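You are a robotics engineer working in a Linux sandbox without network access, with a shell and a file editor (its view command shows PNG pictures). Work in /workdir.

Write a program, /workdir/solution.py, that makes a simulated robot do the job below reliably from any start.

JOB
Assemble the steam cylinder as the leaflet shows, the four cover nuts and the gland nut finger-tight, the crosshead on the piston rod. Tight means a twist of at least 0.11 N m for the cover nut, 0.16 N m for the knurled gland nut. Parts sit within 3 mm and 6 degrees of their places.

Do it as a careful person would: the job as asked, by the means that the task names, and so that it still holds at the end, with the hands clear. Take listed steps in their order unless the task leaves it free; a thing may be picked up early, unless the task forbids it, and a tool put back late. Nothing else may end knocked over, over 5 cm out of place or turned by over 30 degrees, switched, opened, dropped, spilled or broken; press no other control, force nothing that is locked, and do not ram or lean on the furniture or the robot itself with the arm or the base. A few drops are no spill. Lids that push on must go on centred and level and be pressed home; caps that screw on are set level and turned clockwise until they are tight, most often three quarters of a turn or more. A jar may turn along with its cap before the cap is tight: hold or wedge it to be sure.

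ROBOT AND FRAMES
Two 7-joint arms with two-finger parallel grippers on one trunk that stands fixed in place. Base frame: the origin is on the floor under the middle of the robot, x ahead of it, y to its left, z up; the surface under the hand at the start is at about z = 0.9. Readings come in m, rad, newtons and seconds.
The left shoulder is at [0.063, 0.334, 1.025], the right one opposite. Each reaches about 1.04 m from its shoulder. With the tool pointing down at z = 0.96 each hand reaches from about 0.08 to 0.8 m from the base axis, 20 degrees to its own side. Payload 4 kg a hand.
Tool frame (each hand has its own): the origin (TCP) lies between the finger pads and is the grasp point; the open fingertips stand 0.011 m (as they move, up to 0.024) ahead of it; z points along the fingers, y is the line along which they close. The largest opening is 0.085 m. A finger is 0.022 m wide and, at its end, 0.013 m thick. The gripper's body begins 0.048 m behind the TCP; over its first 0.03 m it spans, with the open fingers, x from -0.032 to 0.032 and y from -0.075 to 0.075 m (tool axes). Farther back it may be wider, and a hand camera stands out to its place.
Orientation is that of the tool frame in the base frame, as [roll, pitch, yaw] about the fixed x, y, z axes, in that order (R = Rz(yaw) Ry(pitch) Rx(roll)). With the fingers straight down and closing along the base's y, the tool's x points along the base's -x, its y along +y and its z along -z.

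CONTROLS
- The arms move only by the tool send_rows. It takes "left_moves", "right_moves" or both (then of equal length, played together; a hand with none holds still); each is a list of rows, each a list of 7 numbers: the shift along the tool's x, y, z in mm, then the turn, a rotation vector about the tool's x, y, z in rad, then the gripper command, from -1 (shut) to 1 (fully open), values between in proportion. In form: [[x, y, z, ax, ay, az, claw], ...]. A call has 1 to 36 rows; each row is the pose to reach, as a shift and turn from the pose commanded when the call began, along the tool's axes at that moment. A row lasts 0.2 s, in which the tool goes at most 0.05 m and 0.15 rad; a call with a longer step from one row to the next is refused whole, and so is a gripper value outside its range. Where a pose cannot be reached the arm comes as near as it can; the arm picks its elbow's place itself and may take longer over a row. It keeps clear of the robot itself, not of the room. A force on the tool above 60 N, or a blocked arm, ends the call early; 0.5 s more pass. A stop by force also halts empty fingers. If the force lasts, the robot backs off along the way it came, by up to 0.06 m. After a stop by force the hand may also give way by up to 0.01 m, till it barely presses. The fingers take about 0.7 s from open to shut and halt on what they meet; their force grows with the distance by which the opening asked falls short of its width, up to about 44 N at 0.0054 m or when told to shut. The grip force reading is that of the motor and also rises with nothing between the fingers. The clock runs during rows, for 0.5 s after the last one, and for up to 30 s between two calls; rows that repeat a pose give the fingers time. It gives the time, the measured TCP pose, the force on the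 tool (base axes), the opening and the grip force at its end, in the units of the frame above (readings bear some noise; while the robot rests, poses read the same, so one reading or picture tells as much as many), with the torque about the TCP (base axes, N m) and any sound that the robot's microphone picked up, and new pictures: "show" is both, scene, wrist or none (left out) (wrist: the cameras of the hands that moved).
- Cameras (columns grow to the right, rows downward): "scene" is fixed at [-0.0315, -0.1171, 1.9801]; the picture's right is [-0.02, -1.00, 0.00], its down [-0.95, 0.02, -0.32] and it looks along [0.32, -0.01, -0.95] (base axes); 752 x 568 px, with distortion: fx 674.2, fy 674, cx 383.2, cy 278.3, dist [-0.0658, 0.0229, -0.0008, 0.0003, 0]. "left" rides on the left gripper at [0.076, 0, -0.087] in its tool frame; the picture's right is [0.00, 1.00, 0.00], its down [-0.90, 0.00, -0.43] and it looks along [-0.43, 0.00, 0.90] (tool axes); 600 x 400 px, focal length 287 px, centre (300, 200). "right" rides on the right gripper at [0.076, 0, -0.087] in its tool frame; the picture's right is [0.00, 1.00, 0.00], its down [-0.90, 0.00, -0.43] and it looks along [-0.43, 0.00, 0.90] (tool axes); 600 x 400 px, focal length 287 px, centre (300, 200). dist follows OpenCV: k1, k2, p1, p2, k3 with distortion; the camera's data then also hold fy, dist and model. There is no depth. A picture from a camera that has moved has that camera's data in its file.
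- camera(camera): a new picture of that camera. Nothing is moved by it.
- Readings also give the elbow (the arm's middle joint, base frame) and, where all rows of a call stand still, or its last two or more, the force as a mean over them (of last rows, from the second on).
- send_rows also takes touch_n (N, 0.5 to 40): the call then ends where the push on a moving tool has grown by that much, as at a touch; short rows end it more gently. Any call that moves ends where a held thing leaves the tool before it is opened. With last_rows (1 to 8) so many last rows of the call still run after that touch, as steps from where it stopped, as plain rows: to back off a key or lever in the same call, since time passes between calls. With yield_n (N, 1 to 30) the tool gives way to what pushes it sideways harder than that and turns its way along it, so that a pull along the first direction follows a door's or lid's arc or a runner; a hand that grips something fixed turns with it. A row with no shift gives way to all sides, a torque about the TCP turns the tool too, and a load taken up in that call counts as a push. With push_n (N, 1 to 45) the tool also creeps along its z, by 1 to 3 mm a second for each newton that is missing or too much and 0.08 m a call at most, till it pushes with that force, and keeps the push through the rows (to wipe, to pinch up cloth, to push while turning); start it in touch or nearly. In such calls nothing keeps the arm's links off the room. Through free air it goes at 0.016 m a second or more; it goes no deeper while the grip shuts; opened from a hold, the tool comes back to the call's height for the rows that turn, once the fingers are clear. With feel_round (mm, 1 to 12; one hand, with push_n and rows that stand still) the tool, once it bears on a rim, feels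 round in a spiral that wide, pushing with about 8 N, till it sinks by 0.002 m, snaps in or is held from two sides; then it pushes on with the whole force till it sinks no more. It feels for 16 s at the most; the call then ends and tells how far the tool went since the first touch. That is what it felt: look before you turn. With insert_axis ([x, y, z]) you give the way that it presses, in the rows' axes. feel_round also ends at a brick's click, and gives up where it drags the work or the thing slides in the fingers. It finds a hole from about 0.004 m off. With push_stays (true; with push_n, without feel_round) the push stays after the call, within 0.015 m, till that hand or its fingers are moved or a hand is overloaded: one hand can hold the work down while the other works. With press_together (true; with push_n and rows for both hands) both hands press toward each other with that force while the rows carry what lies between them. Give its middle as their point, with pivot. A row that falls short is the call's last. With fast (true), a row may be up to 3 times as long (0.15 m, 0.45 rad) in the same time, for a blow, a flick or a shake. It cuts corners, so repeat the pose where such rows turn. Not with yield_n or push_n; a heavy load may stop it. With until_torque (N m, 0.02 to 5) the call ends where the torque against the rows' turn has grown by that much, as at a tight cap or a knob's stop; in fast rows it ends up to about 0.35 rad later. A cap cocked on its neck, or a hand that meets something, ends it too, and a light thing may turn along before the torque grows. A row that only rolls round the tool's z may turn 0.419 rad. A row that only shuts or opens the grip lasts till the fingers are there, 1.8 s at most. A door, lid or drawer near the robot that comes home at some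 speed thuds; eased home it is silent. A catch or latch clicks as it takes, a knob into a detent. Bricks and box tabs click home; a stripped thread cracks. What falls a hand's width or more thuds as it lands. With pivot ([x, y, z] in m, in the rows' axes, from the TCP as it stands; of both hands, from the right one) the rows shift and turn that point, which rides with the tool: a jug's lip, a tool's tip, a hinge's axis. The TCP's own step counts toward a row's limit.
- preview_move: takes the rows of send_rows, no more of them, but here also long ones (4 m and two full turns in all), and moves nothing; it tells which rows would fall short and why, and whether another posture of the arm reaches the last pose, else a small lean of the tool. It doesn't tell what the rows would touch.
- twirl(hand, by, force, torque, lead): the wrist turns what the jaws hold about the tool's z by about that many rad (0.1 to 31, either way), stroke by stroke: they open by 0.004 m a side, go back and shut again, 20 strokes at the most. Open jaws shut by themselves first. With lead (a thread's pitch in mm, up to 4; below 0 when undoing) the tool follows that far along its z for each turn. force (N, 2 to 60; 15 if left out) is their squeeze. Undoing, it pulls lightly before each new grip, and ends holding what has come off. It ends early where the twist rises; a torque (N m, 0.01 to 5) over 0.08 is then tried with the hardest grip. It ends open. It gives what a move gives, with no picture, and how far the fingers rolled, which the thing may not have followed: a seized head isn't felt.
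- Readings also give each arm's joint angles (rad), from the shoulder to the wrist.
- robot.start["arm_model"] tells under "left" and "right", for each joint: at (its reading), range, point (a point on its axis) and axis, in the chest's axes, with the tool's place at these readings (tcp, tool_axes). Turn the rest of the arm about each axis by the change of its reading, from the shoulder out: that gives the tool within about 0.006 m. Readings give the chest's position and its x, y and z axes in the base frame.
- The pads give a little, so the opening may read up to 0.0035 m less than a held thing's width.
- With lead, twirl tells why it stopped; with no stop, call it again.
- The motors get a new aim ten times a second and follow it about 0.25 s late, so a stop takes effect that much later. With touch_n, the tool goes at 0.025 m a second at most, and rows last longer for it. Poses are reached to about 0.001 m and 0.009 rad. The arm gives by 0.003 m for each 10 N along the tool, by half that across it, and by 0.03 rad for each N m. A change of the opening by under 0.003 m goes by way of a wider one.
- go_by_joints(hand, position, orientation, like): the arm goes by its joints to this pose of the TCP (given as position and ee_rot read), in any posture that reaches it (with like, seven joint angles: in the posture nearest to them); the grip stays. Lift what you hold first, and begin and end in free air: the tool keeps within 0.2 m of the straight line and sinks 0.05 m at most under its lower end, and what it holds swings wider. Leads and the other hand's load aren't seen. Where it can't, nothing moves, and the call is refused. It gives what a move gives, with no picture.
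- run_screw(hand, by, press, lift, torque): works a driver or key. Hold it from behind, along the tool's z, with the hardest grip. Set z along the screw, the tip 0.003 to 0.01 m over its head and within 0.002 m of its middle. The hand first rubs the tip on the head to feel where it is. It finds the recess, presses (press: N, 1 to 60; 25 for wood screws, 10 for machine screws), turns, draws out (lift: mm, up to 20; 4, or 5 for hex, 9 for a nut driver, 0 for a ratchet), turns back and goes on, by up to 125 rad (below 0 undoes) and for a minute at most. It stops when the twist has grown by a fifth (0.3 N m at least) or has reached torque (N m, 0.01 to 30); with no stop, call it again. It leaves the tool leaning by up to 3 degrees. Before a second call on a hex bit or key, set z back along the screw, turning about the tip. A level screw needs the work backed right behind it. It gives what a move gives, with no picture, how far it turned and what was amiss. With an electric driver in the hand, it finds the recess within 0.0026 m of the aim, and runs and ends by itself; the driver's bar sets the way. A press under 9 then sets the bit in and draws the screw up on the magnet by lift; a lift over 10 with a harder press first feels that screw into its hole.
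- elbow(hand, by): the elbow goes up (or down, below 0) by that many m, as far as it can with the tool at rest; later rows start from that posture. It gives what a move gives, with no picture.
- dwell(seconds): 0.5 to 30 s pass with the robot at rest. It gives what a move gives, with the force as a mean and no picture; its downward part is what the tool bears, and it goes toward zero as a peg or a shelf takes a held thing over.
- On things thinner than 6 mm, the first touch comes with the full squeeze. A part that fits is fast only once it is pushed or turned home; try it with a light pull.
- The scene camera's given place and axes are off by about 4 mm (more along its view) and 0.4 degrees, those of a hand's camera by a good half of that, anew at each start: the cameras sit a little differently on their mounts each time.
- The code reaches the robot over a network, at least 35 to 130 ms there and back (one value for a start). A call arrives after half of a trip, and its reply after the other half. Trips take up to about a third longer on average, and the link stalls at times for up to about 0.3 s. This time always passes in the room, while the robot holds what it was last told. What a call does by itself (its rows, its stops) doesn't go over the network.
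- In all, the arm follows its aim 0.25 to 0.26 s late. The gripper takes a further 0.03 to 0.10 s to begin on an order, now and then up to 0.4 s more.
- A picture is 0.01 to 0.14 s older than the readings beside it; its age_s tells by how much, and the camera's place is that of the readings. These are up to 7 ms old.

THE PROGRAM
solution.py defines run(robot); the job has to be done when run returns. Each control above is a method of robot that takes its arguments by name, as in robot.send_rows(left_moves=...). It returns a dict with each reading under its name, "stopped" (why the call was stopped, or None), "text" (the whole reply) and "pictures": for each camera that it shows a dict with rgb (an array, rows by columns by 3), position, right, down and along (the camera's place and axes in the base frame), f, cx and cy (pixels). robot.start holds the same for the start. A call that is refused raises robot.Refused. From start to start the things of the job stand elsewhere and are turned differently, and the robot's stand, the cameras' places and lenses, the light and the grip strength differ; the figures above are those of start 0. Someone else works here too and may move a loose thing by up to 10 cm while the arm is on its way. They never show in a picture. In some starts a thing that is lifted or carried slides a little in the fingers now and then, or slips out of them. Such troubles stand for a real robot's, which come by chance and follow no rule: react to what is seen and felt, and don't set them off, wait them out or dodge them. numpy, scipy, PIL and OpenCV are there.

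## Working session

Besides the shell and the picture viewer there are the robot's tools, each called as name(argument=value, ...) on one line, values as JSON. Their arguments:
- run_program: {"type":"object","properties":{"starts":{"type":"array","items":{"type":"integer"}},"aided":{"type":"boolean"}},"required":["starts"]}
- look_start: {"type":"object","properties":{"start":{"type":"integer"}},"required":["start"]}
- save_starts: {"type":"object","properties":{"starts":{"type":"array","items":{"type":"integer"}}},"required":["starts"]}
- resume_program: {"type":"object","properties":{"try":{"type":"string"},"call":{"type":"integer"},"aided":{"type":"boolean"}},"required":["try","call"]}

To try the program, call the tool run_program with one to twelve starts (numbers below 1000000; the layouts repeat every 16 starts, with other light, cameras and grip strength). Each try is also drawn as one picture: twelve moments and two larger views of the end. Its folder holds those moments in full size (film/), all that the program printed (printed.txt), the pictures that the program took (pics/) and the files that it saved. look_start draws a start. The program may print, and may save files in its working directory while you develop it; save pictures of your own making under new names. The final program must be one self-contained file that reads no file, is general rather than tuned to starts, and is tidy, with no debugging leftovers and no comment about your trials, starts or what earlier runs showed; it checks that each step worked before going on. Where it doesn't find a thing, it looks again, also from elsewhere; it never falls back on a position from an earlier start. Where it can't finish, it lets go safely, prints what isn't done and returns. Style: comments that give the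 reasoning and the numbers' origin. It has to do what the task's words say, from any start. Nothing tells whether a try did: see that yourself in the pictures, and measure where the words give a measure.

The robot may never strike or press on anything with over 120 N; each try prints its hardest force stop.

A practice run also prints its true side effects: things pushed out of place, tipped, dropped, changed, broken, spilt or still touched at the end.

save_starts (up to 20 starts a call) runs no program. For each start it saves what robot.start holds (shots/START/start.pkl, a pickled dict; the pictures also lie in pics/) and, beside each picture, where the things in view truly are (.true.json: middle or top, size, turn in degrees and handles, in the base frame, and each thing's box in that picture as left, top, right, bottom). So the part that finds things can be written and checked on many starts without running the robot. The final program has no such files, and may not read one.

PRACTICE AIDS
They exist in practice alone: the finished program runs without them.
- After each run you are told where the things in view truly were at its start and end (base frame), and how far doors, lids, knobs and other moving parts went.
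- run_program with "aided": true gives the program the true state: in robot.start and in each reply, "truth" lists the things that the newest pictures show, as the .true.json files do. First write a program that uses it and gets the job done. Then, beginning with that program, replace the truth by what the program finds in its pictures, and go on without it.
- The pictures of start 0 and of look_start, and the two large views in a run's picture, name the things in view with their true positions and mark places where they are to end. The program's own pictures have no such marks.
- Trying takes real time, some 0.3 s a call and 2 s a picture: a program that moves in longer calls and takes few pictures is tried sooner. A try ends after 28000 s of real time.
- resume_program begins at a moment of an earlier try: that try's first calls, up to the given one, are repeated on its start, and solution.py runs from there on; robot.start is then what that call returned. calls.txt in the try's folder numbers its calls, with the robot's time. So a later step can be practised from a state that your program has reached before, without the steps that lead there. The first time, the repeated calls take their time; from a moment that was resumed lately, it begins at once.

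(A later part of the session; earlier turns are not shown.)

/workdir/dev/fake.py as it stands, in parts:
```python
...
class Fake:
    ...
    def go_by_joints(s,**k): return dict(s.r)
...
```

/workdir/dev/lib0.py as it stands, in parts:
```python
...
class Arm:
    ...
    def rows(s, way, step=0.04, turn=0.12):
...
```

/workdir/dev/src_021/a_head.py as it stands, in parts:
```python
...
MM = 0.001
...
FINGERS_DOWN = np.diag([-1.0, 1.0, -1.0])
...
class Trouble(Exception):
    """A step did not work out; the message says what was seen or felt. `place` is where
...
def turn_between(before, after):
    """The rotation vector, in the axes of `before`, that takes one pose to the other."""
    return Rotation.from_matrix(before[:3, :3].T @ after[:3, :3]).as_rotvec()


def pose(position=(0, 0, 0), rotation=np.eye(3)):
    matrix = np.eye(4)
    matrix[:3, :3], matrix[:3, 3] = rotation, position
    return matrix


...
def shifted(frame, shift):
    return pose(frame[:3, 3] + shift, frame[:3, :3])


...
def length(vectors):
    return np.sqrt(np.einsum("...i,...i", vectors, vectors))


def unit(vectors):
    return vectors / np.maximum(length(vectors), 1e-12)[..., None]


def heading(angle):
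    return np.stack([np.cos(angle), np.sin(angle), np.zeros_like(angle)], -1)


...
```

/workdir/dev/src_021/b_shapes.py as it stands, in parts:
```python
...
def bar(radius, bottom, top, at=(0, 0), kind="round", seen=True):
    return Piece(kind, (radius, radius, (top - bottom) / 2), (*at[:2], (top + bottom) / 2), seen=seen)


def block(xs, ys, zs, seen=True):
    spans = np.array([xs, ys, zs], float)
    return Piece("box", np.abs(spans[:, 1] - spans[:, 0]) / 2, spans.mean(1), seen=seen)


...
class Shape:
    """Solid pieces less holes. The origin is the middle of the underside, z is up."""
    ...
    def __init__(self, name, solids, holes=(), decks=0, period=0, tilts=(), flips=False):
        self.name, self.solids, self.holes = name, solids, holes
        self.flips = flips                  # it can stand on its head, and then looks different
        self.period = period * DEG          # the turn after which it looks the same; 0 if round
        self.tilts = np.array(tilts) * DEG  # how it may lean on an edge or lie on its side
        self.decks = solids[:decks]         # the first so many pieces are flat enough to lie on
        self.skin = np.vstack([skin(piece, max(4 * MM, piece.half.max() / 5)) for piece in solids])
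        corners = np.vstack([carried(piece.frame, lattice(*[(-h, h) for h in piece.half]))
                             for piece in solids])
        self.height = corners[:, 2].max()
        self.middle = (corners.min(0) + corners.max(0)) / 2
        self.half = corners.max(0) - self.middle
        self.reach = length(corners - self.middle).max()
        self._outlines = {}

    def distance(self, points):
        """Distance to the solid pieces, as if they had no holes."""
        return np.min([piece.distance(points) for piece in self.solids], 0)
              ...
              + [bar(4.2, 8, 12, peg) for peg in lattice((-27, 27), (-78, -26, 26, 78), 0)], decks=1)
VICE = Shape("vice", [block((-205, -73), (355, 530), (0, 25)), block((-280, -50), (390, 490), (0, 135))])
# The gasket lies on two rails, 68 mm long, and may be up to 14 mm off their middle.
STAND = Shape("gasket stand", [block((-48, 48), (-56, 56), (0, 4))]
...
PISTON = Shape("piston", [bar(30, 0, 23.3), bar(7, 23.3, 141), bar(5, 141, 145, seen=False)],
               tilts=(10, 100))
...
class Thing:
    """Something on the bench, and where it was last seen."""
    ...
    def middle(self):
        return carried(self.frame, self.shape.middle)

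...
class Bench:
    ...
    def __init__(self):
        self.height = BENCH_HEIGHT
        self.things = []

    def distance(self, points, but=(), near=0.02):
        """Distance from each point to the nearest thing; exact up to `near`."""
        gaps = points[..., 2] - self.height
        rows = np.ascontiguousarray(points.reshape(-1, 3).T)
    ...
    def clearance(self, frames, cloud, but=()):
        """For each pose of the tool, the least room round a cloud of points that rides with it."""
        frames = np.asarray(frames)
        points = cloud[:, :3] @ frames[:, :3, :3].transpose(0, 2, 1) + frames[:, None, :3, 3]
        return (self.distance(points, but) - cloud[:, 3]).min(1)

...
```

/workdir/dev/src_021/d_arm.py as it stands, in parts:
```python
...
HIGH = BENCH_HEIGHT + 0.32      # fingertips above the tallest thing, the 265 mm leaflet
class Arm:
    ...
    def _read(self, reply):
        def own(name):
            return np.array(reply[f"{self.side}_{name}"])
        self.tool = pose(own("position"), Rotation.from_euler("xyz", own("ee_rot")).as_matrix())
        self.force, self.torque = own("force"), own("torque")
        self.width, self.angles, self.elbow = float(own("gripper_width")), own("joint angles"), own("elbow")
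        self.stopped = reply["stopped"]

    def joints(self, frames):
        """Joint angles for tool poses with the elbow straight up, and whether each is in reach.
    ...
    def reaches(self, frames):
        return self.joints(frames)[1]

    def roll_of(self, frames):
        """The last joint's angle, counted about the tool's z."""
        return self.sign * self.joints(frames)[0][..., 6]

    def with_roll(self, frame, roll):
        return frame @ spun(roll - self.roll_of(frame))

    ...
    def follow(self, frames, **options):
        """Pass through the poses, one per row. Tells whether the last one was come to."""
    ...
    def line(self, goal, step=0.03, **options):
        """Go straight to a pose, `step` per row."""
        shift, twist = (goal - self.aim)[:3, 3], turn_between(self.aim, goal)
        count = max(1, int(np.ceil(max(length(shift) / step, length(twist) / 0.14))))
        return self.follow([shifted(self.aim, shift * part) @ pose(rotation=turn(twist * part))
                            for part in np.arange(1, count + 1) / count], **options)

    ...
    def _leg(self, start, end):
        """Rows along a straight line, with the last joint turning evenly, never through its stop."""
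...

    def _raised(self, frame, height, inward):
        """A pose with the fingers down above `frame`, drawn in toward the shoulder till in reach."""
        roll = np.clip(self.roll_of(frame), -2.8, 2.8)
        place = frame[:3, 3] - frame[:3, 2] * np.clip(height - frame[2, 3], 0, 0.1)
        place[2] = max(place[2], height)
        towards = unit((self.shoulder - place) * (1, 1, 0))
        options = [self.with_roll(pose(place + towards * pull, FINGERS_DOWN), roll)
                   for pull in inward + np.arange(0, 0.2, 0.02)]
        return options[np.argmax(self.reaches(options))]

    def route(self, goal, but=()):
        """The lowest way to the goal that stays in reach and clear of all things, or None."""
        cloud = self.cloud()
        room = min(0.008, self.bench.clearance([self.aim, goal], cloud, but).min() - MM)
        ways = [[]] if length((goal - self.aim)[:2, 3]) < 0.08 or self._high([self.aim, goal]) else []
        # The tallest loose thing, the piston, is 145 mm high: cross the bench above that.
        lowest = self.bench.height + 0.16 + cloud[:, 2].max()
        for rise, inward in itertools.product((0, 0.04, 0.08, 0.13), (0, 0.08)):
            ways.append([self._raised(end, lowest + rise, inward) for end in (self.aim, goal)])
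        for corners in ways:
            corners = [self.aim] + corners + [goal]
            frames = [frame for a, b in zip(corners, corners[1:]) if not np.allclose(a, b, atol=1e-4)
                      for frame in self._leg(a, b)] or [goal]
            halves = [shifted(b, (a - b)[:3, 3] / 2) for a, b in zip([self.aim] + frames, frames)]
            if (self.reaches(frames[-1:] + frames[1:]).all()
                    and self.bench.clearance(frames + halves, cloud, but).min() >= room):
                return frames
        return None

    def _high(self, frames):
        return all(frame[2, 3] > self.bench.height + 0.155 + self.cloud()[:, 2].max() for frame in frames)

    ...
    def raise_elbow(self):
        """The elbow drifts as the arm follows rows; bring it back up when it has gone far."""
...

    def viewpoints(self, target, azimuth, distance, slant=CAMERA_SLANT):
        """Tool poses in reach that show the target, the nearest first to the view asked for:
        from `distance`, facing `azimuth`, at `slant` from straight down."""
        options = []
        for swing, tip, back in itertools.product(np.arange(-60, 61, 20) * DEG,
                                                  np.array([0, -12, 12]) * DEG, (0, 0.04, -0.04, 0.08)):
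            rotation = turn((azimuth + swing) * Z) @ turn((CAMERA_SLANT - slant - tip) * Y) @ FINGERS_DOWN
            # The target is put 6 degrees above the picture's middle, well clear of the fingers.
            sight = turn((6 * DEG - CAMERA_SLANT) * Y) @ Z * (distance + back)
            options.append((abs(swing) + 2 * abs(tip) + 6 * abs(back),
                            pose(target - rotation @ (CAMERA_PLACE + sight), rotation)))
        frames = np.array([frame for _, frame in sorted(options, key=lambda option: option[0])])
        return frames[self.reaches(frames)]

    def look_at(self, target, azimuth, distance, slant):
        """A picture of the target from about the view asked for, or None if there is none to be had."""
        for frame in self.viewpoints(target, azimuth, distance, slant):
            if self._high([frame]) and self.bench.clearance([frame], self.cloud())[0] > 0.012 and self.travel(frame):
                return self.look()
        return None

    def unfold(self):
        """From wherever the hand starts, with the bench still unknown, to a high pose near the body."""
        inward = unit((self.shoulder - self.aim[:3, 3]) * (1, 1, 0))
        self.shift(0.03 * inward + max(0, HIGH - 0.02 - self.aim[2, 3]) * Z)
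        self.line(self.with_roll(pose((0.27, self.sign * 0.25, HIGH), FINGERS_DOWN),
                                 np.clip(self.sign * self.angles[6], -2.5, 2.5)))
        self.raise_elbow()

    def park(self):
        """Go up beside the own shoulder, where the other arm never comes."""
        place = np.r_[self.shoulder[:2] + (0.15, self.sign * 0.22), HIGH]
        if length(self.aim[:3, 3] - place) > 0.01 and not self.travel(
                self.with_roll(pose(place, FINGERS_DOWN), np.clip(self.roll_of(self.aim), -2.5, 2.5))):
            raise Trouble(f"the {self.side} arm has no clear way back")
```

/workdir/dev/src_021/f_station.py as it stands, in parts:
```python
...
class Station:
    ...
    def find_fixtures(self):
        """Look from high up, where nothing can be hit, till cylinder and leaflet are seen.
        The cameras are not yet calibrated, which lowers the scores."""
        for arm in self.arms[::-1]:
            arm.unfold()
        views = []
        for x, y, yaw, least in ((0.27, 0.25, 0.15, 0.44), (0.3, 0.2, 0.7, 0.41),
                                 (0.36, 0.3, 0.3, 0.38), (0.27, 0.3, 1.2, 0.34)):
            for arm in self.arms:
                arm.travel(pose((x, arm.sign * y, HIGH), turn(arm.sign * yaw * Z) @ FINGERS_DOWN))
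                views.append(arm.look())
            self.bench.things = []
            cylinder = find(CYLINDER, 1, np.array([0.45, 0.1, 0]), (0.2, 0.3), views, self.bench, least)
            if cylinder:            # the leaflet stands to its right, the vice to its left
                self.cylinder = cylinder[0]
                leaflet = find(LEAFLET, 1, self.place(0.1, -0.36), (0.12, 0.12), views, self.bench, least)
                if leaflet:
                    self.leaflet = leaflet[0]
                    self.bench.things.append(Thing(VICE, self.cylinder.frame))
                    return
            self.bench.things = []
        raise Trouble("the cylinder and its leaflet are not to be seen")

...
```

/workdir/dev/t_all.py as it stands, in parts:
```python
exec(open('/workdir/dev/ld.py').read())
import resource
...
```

run_program(starts=[2], aided=true)

```text
start 2: the program ran to its end; ended at 138 s after 66 calls; force stops 0; side effects: none; picture: runs/022_start2/film.png
truly, at the start (base frame, m): piston with rod middle [0.489, 0.339, 0.972], turned -61.0 degrees; copper gasket middle [0.261, 0.41, 0.915], turned -90.0 degrees; back cover middle [0.472, 0.594, 0.922], turned -6.0 degrees; packing ring middle [0.209, 0.218, 0.904], turned 24.0 degrees; packing ring middle [0.321, -0.151, 0.904], turned 133.0 degrees; crosshead middle [0.338, 0.048, 0.926], turned -1.0 degrees; cover nut middle [0.207, 0.138, 0.904], turned 96.0 degrees; cover nut middle [0.264, -0.083, 0.912], turned 154.0 degrees; cover nut middle [0.369, 0.149, 0.909], turned -84.0 degrees; cylinder leaflet middle [0.456, -0.132, 1.033], turned -91.0 degrees; rubber stamp middle [0.636, -0.07, 0.939], turned -90.0 degrees; ink pad middle [0.636, 0.06, 0.908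], turned -90.0 degrees; pipe wrench middle [0.803, -0.07, 1.241], turned -161.0 degrees; steel parts dish middle [0.676, 0.4, 0.921], turned -90.0 degrees; job card middle [0.636, 0.23, 0.9], turned -84.0 degrees; second fitting bench drawer middle [0.368, -0.073, 0.777], slid to 0.0 (shut 0.0, open 0.445)
truly, at the end (base frame, m): piston with rod middle [0.489, 0.339, 0.972], turned -61.0 degrees; copper gasket middle [0.261, 0.41, 0.915], turned -90.0 degrees; back cover middle [0.472, 0.594, 0.922], turned -6.0 degrees; packing ring middle [0.209, 0.218, 0.904], turned 24.0 degrees; packing ring middle [0.321, -0.151, 0.904], turned 133.0 degrees; crosshead middle [0.338, 0.048, 0.926], turned -1.0 degrees; cover nut middle [0.207, 0.138, 0.904], turned 96.0 degrees; cover nut middle [0.264, -0.083, 0.912], turned 154.0 degrees; cover nut middle [0.369, 0.149, 0.909], turned -84.0 degrees; cylinder leaflet middle [0.456, -0.132, 1.033], turned -91.0 degrees; second fitting bench drawer middle [0.368, -0.073, 0.777], slid to 0.0 (shut 0.0, open 0.445); chip brush middle [0.336, -0.51, 0.908], turned 5.0 degrees; safety goggles middle [0.286, -0.77, 0.937], turned -80.0 degrees; ink pad middle [0.636, 0.06, 0.908], turned -90.0 degrees; bench grinder wheels middle [0.536, -0.77, 1.025], turned to 0.0 degrees (shut 0.0, open 180.0)
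truly, parts that move: second fitting bench drawer slides from 0 (shut) to 445 (open) mm: 0 at the start, 0 to 0 on the way, 0 at the end; vice jaw slides from 0 (shut) to 80 (open) mm: 0 at the start, 0 to 0 on the way, 0 at the end; bench grinder wheels turns from 0 (shut) to 180 (open) degrees: 0 at the start, 0 to 0 on the way, 0 at the end
   24 drift 2 dz -0 dq [ 1.7 -0.1  2.3  0.1 -0.5 -0.6  0.9] toolerr 1.7 None
[88] goal [ 241.9 -197.2 1040. ] [ 0.8 -0.1 -0.6] 51 [ 96.   29.7   0.   89.   55.1  68.4 130.2]
[90]    0 drift 7 dz -1 dq [ 8.4 -0.3  8.7  0.3  0.  -0.1  0.2] toolerr 0.7 None
[92]    8 drift 8 dz -1 dq [ 0.6  0.3  0.6 -0.5  0.2  0.3  0.3] toolerr 1.6 None
[95]    16 drift 14 dz 1 dq [-3.8  0.2 -5.1  0.   1.5  0.  -1.2] toolerr 2.1 None
[97]    24 drift 36 dz -1 dq [-11.    1.3 -17.   -0.6   6.7   0.5  -5.4] toolerr 1.3 None
[99]    32 drift 60 dz -7 dq [-12.8   2.6 -26.9  -0.8  14.9   1.3  -9.6] toolerr 1.0 None
[100]     elbow drift 38 dz -2 dq [ -7.2   1.  -14.6  -0.5   7.9   0.4  -5.2] toolerr 0.6 None 
[102]    40 drift 30 dz -1 dq [ -8.2   0.8 -12.9  -0.5   6.    3.   -3.9] toolerr 1.3 None
[104]    48 drift 31 dz -3 dq [ -7.1   0.7 -10.9  -0.6   4.6   4.   -2.4] toolerr 1.2 None
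[104] goal [ 291.6  -30.9 1040. ] [ 0.6 -0.4 -0.6] 48 [ 81.6  -0.6  -0.  131.7  75.5  36.   28.8]
[106]    0 drift 35 dz -0 dq [ -7.6   1.  -14.7  -0.4   8.    0.9  -5.4] toolerr 1.4 None
[108]    8 drift 19 dz -3 dq [-4.9  0.4 -8.3 -0.2  3.6  0.1 -3.1] toolerr 0.7 None
[110]    16 drift 5 dz 3 dq [ 3.3 -0.2  4.9  0.2 -1.4  0.1  1.5] toolerr 1.0 None
[112]    24 drift 2 dz -1 dq [ 4.2 -0.2  5.1  0.1 -1.2  0.   1.6] toolerr 0.9 None
[115]    32 drift 5 dz 1 dq [-0.4  0.1  0.1 -0.1 -0.4 -0.1  0.7] toolerr 0.5 None
[117]    40 drift 3 dz 0 dq [-7.4  0.1 -6.9 -0.2  0.1 -0.5  0.3] toolerr 1.1 None
[117] goal [ 273.9  167.6 1040. ] [ 0.4  0.7 -0.6] 42 [ 74.8  18.1   0.  108.1  32.   93.9 100.4]
[119]    0 drift 5 dz 4 dq [-2.8 -0.  -2.2  0.3 -0.3 -0.7  0.4] toolerr 1.3 None
[122]    8 drift 5 dz -2 dq [ 0.8  0.1  1.4 -0.2 -0.6  0.1  0.8] toolerr 1.2 None
[124]    16 drift 3 dz -2 dq [ 5.5 -0.3  6.7  0.5 -1.  -0.3  1.4] toolerr 0.9 None
[126]    24 drift 11 dz -0 dq [10.3 -0.4  9.9  0.3  0.7 -0.3 -0.4] toolerr 1.3 None
[128]    32 drift 13 dz 1 dq [-4.4  0.1 -5.4  0.1  0.8  0.4 -1.1] toolerr 1.0 None
[129]    40 drift 12 dz -0 dq [-2.7  0.3 -3.4 -0.2  0.5  0.6 -1.2] toolerr 1.4 None
[129] goal [ 272.8 -101.8 1040. ] [ 0.6  0.5 -0.6] 30 [ 87.4  41.8   0.   66.6  39.7 102.7   5.6]
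[131]    0 drift 7 dz -3 dq [ 5.2 -0.1  5.4 -0.   0.2  0.1 -0. ] toolerr 1.3 None
[134]    8 drift 5 dz -1 dq [ 1.8  0.1  2.3  0.1 -0.2  0.1  0.9] toolerr 2.1 None
[136]    16 drift 8 dz -1 dq [ 4.4 -0.3  8.3  0.6 -3.7 -0.6  3.3] toolerr 1.9 None
[138]    24 drift 24 dz -1 dq [ 5.8 -0.  11.9  0.4 -5.6 -3.3  4.4] toolerr 0.7 None
```

```bash
cd /workdir; head -48 runs/022_start2/printed.txt | cut -c1-220
```

```text
[0] /workdir/runs/022_start2 ['log.txt', '.link', 'solution.py', 'printed.txt', 'pics'] []
[27] goal [ 246.4  115.4 1040. ] [-0.7 -0.4 -0.6] 31 [ 13.1  19.7   0.  105.6 -32.7  94.1  -5.4]
[29]    0 drift 11 dz -0 dq [-14.2   0.1 -10.9  -0.2  -1.7   0.1   3.3] toolerr 0.8 None
[32]    8 drift 13 dz -0 dq [-25.3   0.2 -21.9  -0.3  -2.   -0.    3.6] toolerr 2.1 None
[34]    16 drift 9 dz -1 dq [-21.4   0.8 -22.1  -0.5   0.8  -0.2  -0.9] toolerr 1.0 None
[36]    24 drift 35 dz -4 dq [-11.5   0.9 -15.1  -0.5   2.6  -2.6  -4.5] toolerr 0.4 None
[36] goal [ 287.2    3.8 1040. ] [ 0.3 -0.7 -0.6] 60 [ 41.1 -10.1  -0.  139.6 -80.9  18.4 -90.8]
[38]    0 drift 8 dz 2 dq [-23.6   0.8 -23.2  -0.8  -0.    0.    0.6] toolerr 1.4 None
[40]    8 drift 19 dz -3 dq [-28.4   1.6 -30.4  -1.    2.3   0.3  -2.6] toolerr 0.7 None
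[43]    16 drift 33 dz -0 dq [-23.9   1.8 -28.2  -0.8   4.9   0.1  -5. ] toolerr 0.3 None
[45]    24 drift 12 dz -3 dq [-26.1   1.  -27.   -0.6   1.7  -0.3  -1.4] toolerr 0.4 None
[47]    32 drift 10 dz -0 dq [-26.7   0.2 -24.   -0.8  -3.5   0.6   3.8] toolerr 1.5 None
[49]    40 drift 18 dz -3 dq [-23.5  -0.  -19.6  -0.4  -8.    1.7   8.3] toolerr 0.9 None
[51]    48 drift 16 dz -2 dq [-16.8   0.1 -13.4  -0.3  -6.3   3.4   6.9] toolerr 1.0 None
[53]    56 drift 11 dz 1 dq [-13.7   0.2 -11.   -0.1  -1.7   3.4   2. ] toolerr 0.1 None
[53] goal [ 231.8  127.9 1040. ] [ 0.8  0.1 -0.6] 77 [106.5  -1.2  -0.  132.3  47.3  77.3  94.7]
[55]    0 drift 21 dz 1 dq [-20.8   0.  -16.9  -0.4  -8.7   2.8   9.6] toolerr 0.8 None
[57]    8 drift 17 dz 2 dq [-26.5   0.2 -22.8  -0.8  -6.    1.5   6.8] toolerr 0.5 None
[60]    16 drift 2 dz -1 dq [-27.9   0.7 -26.7  -0.4  -1.1  -0.2   1.7] toolerr 1.4 None
[62]    24 drift 25 dz -0 dq [-26.3   1.5 -28.8  -0.7   3.3  -0.2  -3.1] toolerr 0.9 None
[64]    32 drift 33 dz -2 dq [-26.6   2.  -31.1  -0.4   4.9  -0.2  -5.3] toolerr 1.7 None
[66]    40 drift 19 dz -1 dq [-33.9   1.7 -35.7  -0.9   2.4  -0.1  -2.3] toolerr 1.3 None
[68]    48 drift 7 dz -1 dq [-36.7   0.4 -34.4  -0.8  -1.5  -0.2   2.7] toolerr 1.1 None
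[71]    56 drift 43 dz -2 dq [-38.8  -0.9 -31.3  -0.7  -5.5  -0.1   9.2] toolerr 0.7 None
[72]     elbow drift 41 dz -3 dq [-39.   -0.9 -31.3  -0.8  -5.5  -0.1   9.1] toolerr 0.8 None 
[74]    64 drift 105 dz -8 dq [-63.2  -5.7 -46.8  -1.2 -11.3  -9.8  19.6] toolerr 0.4 None
[75]     elbow drift 74 dz -5 dq [-53.4  -3.  -41.4  -1.   -7.7  -7.6  13.8] toolerr 0.6 None 
[77]    72 drift 4 dz -0 dq [-64.    1.2 -61.9  -1.4   1.   -1.3   1.2] toolerr 0.5 None
[77] goal [ 288.4  144.5 1040. ] [ 0.1  0.8 -0.6] 31 [ 65.3  27.1   0.   93.5  25.5 102.9 -78.8]
[79]    0 drift 44 dz -4 dq [-50.    4.3 -54.6  -1.1   3.6   4.7  -5.5] toolerr 0.6 None
[80]     elbow drift 43 dz -0 dq [-50.3   4.1 -54.5  -1.    3.5   4.5  -5.4] toolerr 1.4 None 
[82]    8 drift 67 dz -5 dq [-34.4   4.5 -42.   -1.1   5.1   6.5  -9. ] toolerr 0.8 None
[84]     elbow drift 33 dz 1 dq [-17.1   1.2 -20.2  -0.6   2.2   2.6  -3.5] toolerr 0.4 None 
[86]    16 drift 21 dz 1 dq [-6.8  0.5 -9.  -0.3  1.5  1.5 -2.6] toolerr 1.3 None
[88]    24 drift 2 dz -0 dq [ 1.7 -0.1  2.3  0.1 -0.5 -0.6  0.9] toolerr 1.7 None
[88] goal [ 241.9 -197.2 1040. ] [ 0.8 -0.1 -0.6] 51 [ 96.   29.7   0.   89.   55.1  68.4 130.2]
[90]    0 drift 7 dz -1 dq [ 8.4 -0.3  8.7  0.3  0.  -0.1  0.2] toolerr 0.7 None
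[92]    8 drift 8 dz -1 dq [ 0.6  0.3  0.6 -0.5  0.2  0.3  0.3] toolerr 1.6 None
[95]    16 drift 14 dz 1 dq [-3.8  0.2 -5.1  0.   1.5  0.  -1.2] toolerr 2.1 None
[97]    24 drift 36 dz -1 dq [-11.    1.3 -17.   -0.6   6.7   0.5  -5.4] toolerr 1.3 None
[99]    32 drift 60 dz -7 dq [-12.8   2.6 -26.9  -0.8  14.9   1.3  -9.6] toolerr 1.0 None
[100]     elbow drift 38 dz -2 dq [ -7.2   1.  -14.6  -0.5   7.9   0.4  -5.2] toolerr 0.6 None 
[102]    40 drift 30 dz -1 dq [ -8.2   0.8 -12.9  -0.5   6.    3.   -3.9] toolerr 1.3 None
[104]    48 drift 31 dz -3 dq [ -7.1   0.7 -10.9  -0.6   4.6   4.   -2.4] toolerr 1.2 None
[104] goal [ 291.6  -30.9 1040. ] [ 0.6 -0.4 -0.6] 48 [ 81.6  -0.6  -0.  131.7  75.5  36.   28.8]
[106]    0 drift 35 dz -0 dq [ -7.6   1.  -14.7  -0.4   8.    0.9  -5.4] toolerr 1.4 None
[108]    8 drift 19 dz -3 dq [-4.9  0.4 -8.3 -0.2  3.6  0.1 -3.1] toolerr 0.7 None
[110]    16 drift 5 dz 3 dq [ 3.3 -0.2  4.9  0.2 -1.4  0.1  1.5] toolerr 1.0 None
```

```bash
cd /workdir; python3 - <<'E'
import re
def sub(f, a, b, n=1):
    s=open(f).read(); assert s.count(a)>=1, (f,a); assert n!=1 or s.count(a)==1,(f,a,s.count(a)); open(f,'w').write(s.replace(a,b))
def cut(f, a, b, new):
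    s=open(f).read(); i=s.index(a); j=s.index(b,i) if b else len(s); open(f,'w').write(s[:i]+new+s[j:])
D='src/d_arm.py'
cut(D,'    def route(self, goal, but=()):','    def viewpoints(','''    def _rows(self, corners, cloud, room):
        """Rows from corner to corner, or None if they leave the arm's reach or come nearer than
        `room` to anything."""
        frames = [frame for a, b in zip(corners, corners[1:]) if not np.allclose(a, b, atol=1e-4)
                  for frame in self._leg(a, b)] or corners[-1:]
        halves = [shifted(b, (a - b)[:3, 3] / 2) for a, b in zip(corners[:1] + frames, frames)]
        if self.reaches(frames[-1:] + frames[1:]).all() and self.bench.clearance(frames + halves, cloud).min() >= room:
            return frames
        return None

    def route(self, goal):
        """The lowest way to the goal that stays in reach and clear of all things, or None."""
        cloud, ends = self.cloud(), (self.aim, goal)
        room = min(0.008, self.bench.clearance(ends, cloud).min() - MM)
        lowest = self.bench.headroom + cloud[:, 2].max()
        heights = lowest + np.array([0, 0.045, 0.09, 0.13, 0.17, 0.22])
        direct = length((goal - self.aim)[:2, 3]) < 0.08 or min(end[2, 3] for end in ends) > lowest
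        for corners in [[]] * int(direct) + [[self._raised(end, height) for end in ends] for height in heights]:
            frames = self._rows([self.aim, *corners, goal], cloud, room)
            if frames:
                return frames
        # Far out the arm cannot rise above the leaflet: come in toward the body from both ends first.
        exits = []
        for end in ends:
            ways = ([self._raised(end, height),
                     self._raised(pose((0.27, end[1, 3] + aside, HIGH), end[:3, :3]), HIGH, end)]
                    for height in heights for aside in (0, 0.12, -0.12))
            exits.append(next((way for way in ways if self._rows([end, *way], cloud, room)), None))
        return self._rows([self.aim, *exits[0], *exits[1][::-1], goal], cloud, room) if all(exits) else None

    def travel(self, goal):
        """Go to the goal by a clear route and come to rest; False if there is no such route."""
        frames = self.route(goal)
        if frames is None:
            return False
        frames.append(goal)
        for first in range(0, len(frames), 24):
            if not self.follow(frames[first:first + 24]):
                raise Trouble(f"the {self.side} arm was stopped on its way: {self.stopped}")
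            if self.elbow_drift() > 0.06:
                self._read(self.robot.elbow(hand=self.side, by=0.3))
        if length((self.tool - goal)[:3, 3]) > 2.5 * MM or length(turn_between(self.tool, goal)) > 0.02:
            self.aim = self.tool                    # the commanded pose was not quite the one believed
            self.line(goal)
        return True

    def elbow_drift(self):
        """How far the elbow is from straight up. It wanders as the arm follows rows."""
        bearing, lift = self.joints(self.aim)[0][:2]
        return length(self.shoulder - self.elbow
                      + self.upper * (np.sin(lift) * heading(-self.sign * bearing) + np.cos(lift) * Z))

    def straighten(self):
        """Take the posture that `joints` expects. The hand strays meanwhile, so it must be high up."""
        angles = self.joints(self.aim)[0]
        if np.abs(self.angles - angles).max() > 0.4:
            self._read(self.robot.go_by_joints(
                hand=self.side, position=self.aim[:3, 3].tolist(), like=angles.tolist(),
                orientation=Rotation.from_matrix(self.aim[:3, :3]).as_euler("xyz").tolist()))

''')
cut(D,'    def _raised(self, frame, height, inward):','    def _rows(','''    def _raised(self, frame, height, like=None):
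        """A pose with the fingers down above `frame`, drawn in toward the shoulder till in reach.
        Its last joint stands as at `frame`, or at `like`."""
        roll = np.clip(self.roll_of(frame if like is None else like), -2.8, 2.8)
        place = frame[:3, 3] - frame[:3, 2] * np.clip(height - frame[2, 3], 0, 0.1)
        place[2] = max(place[2], height)
        towards = unit((self.shoulder - place) * (1, 1, 0))
        options = [self.with_roll(pose(place + towards * pull, FINGERS_DOWN), roll)
                   for pull in np.arange(0, 0.2, 0.02)]
        return options[np.argmax(self.reaches(options))]

''')
sub(D,'''            if self._high([frame]) and self.bench.clearance([frame], self.cloud())[0] > 0.012 and self.travel(frame):
''','''            # The piston, 145 mm high, may not have been found yet.
            if (frame[2, 3] > self.bench.height + 0.17 and self.bench.clearance([frame], self.cloud())[0] > 0.012
                    and self.travel(frame)):
''')
sub(D,'''                                 np.clip(self.sign * self.angles[6], -2.5, 2.5)))
        self.raise_elbow()''','''                                 np.clip(self.sign * self.angles[6], -2.5, 2.5)))
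        self.straighten()''')
sub(D,'''            raise Trouble(f"the {self.side} arm has no clear way back")
''','''            raise Trouble(f"the {self.side} arm has no clear way back")
        self.straighten()
''')
B='src/b_shapes.py'
sub(B,'''        self.things = []

    def distance(self, points, but=(), near=0.02):''','''        self.things = []
        # Loose things may have been moved: the hands cross the bench above the tallest of them.
        self.headroom = self.height + PISTON.height + 0.015

    def distance(self, points, but=(), near=0.02):''')
sub(B,'''        self._outlines = {}

    def distance(self, points):
        """Distance to the solid''','''        # Let go at a lean up to two thirds of that at which it would topple, it comes to stand.
        self.rights = 0.65 * np.arctan2(solids[0].half[0], self.middle[2])
        self._outlines = {}

    def distance(self, points):
        """Distance to the solid''')
sub(B,'''VICE = Shape("vice", [block((-205, -73), (355, 530), (0, 25)), block((-280, -50), (390, 490), (0, 135))])
''','''# The vice, the dish, and the ink pad with its stamp have their places round the cylinder.
BYSTANDERS = Shape("bystanders", [block((-205, -73), (355, 530), (0, 25)), block((-280, -50), (390, 490), (0, 135)),
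                                  bar(72, 0, 45, (320, 170)), block((238, 322), (-330, -110), (0, 80))])
''')
F='src/f_station.py'
sub(F,'Thing(VICE, self.cylinder.frame)','Thing(BYSTANDERS, self.cylinder.frame)')
sub(F,"# the leaflet stands to its right, the vice to its left","# the leaflet stands to its right")
sub('dev/ld.py','VICE','BYSTANDERS')
E
grep -n "hides" src/*.py | head -20; cat dev/t_why.py; cat dev/t_all.py
```

```text
src/b_shapes.py:267:    def hides(self, points, eye, but=()):
src/c_wfit.py:37:                shown = shown[~bench.hides(tops[shown[cells]], view.eye)[cell]]
src/c_wfit.py:83:            shown[shown] = ~bench.hides(carried(thing.frame, points[shown]), view.eye, but=[thing])
src/c_wfit.py:136:        0, view.shows(face) & ~bench.hides(face, view.eye, [part]), 1] for view in views])
src/c_wfit.py:148:        if shape is GASKET:                 # it may lie on the rails of its stand, which it hides
src/e_grasp.py:107:        hidden = bench.hides(carried(part.frame, part.shape.skin[::11]), eye, [part]).mean()
src/f_station.py:145:        if self.bench.hides(carried(part.frame, part.shape.skin[::5]), views[0].eye, [part]).mean() > 0.4:
exec(open('/workdir/dev/ld.py').read())
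sys.path.insert(0,'dev'); from fake import Fake
ALL={s.name:s for s in(CYLINDER,LEAFLET,BOARD,VICE,STAND,GASKET,PISTON,COVER,NUT,BUSH,RING,GLAND,CROSSHEAD)}
np.set_printoptions(precision=0,suppress=True)
def setup(n):
    r=Fake(n); b=Bench(); L,R=Arm(r,'left',b),Arm(r,'right',b)
    b.things=[Thing(ALL[nm],f) for nm,f in pickle.load(open(f'data/{n}/things.pkl','rb'))]
    return b,L,R,b.things[0].frame
if __name__=='__main__':
  for n,at in ((11,(32,-71)),(13,(63,-81)),(13,(35,67))):
    b,L,R,C=setup(n); p=min(b.things[5:],key=lambda p:length((p.middle-C[:3,3])[:2]/MM-at))
    b.things=b.things[:5]+[p]; print('==',n,at,p.shape.name,[t.shape.name for t in b.things[:5]],L.limits)
    res=[]
    for arm in (L,R):
        for g in attitudes(arm,p):
            cloud=hand_points(g.pinch.opening,g.pinch.width)
            best=None
            for v in variants(g):
                pts=carried(v.tool,cloud[:,:3]); d=b.distance(pts,[p])-cloud[:,3]; k=d.argmin()
                if best is None or d[k]>best[0]: best=(d[k],arm.side,round(180-lean_of(g.tool)/DEG),(g.tool[:3,2]*100),(g.tool[:3,0]*100),cloud[k,:3]/MM,(pts[k]-C[:3,3])/MM,round(v.cost))
            res.append(best)
    res.sort(key=lambda r:-r[0]); print(len(res),sum(r[1]=='right' for r in res))
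    for side in('left','right'):
        for r in [r for r in res if r[1]==side][:4]: print('%.1f'%(r[0]/MM),*r[1:])
exec(open('/workdir/dev/ld.py').read())
import resource
for n in map(int,sys.argv[1:]):
    V,C,T,lens=load(n); b=station(n,C,False); W=tour(V); t=time.time(); out=f'{n:2}'
    for sh,cnt in((GASKET,1),(COVER,1),(PISTON,1),(GLAND,1),(CROSSHEAD,1),(RING,3),(NUT,4)):
        big=sh.reach>.05
        F=find(sh,cnt,C+([.03,.17,0] if big else [.02,-.16,0]),(.23,.33) if big else (.22,.42),W,b)
        out+=' |'+('MISS' if len(F)<cnt else '')
        for f in F:
            d=min((length(f.middle-t['centre']),t['tilt'],t['yaw']) for t in T if SH.get(t['name']) is f.shape)
            out+=f' {f.score:.2f}'+('BAD' if d[0]>.003 or abs(lean_of(f.frame)/DEG-d[1])>6 or (f.shape.period and not d[1] and abs(wrapped(yaw_of(f.frame)-d[2]*DEG,f.shape.period))>(1.2 if big else 5)*DEG) else '')
    print(out,round(time.time()-t),resource.getrusage(0).ru_maxrss//1024)
    # single close views
    R={}
    for th in list(b.things[4:]):
        for v in V:
            if v.tag.startswith('close') and length(np.array(eval(v.tag[v.tag.index('['):]))-th.middle)<.005:
                r=refine(th,[v],b,RESTING if lean_of(th.frame)<.02 else LEANING)
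                b.things.remove(th)
                p=b.ground((th.middle+[0,2.2*th.shape.reach,0])[None])[0]; e=fit_near(th.shape,p,.012,[v],b)
                b.things.append(th)
                R.setdefault(th.shape.name,[]).append((r.score,e.score,length((r.middle-th.middle)[:2])*1000))
    pickle.dump(R,open(f'/tmp/R{n}.pkl','wb')); pickle.dump([(t.shape.name,t.frame) for t in b.things],open(f'data/{n}/things.pkl','wb'))
```

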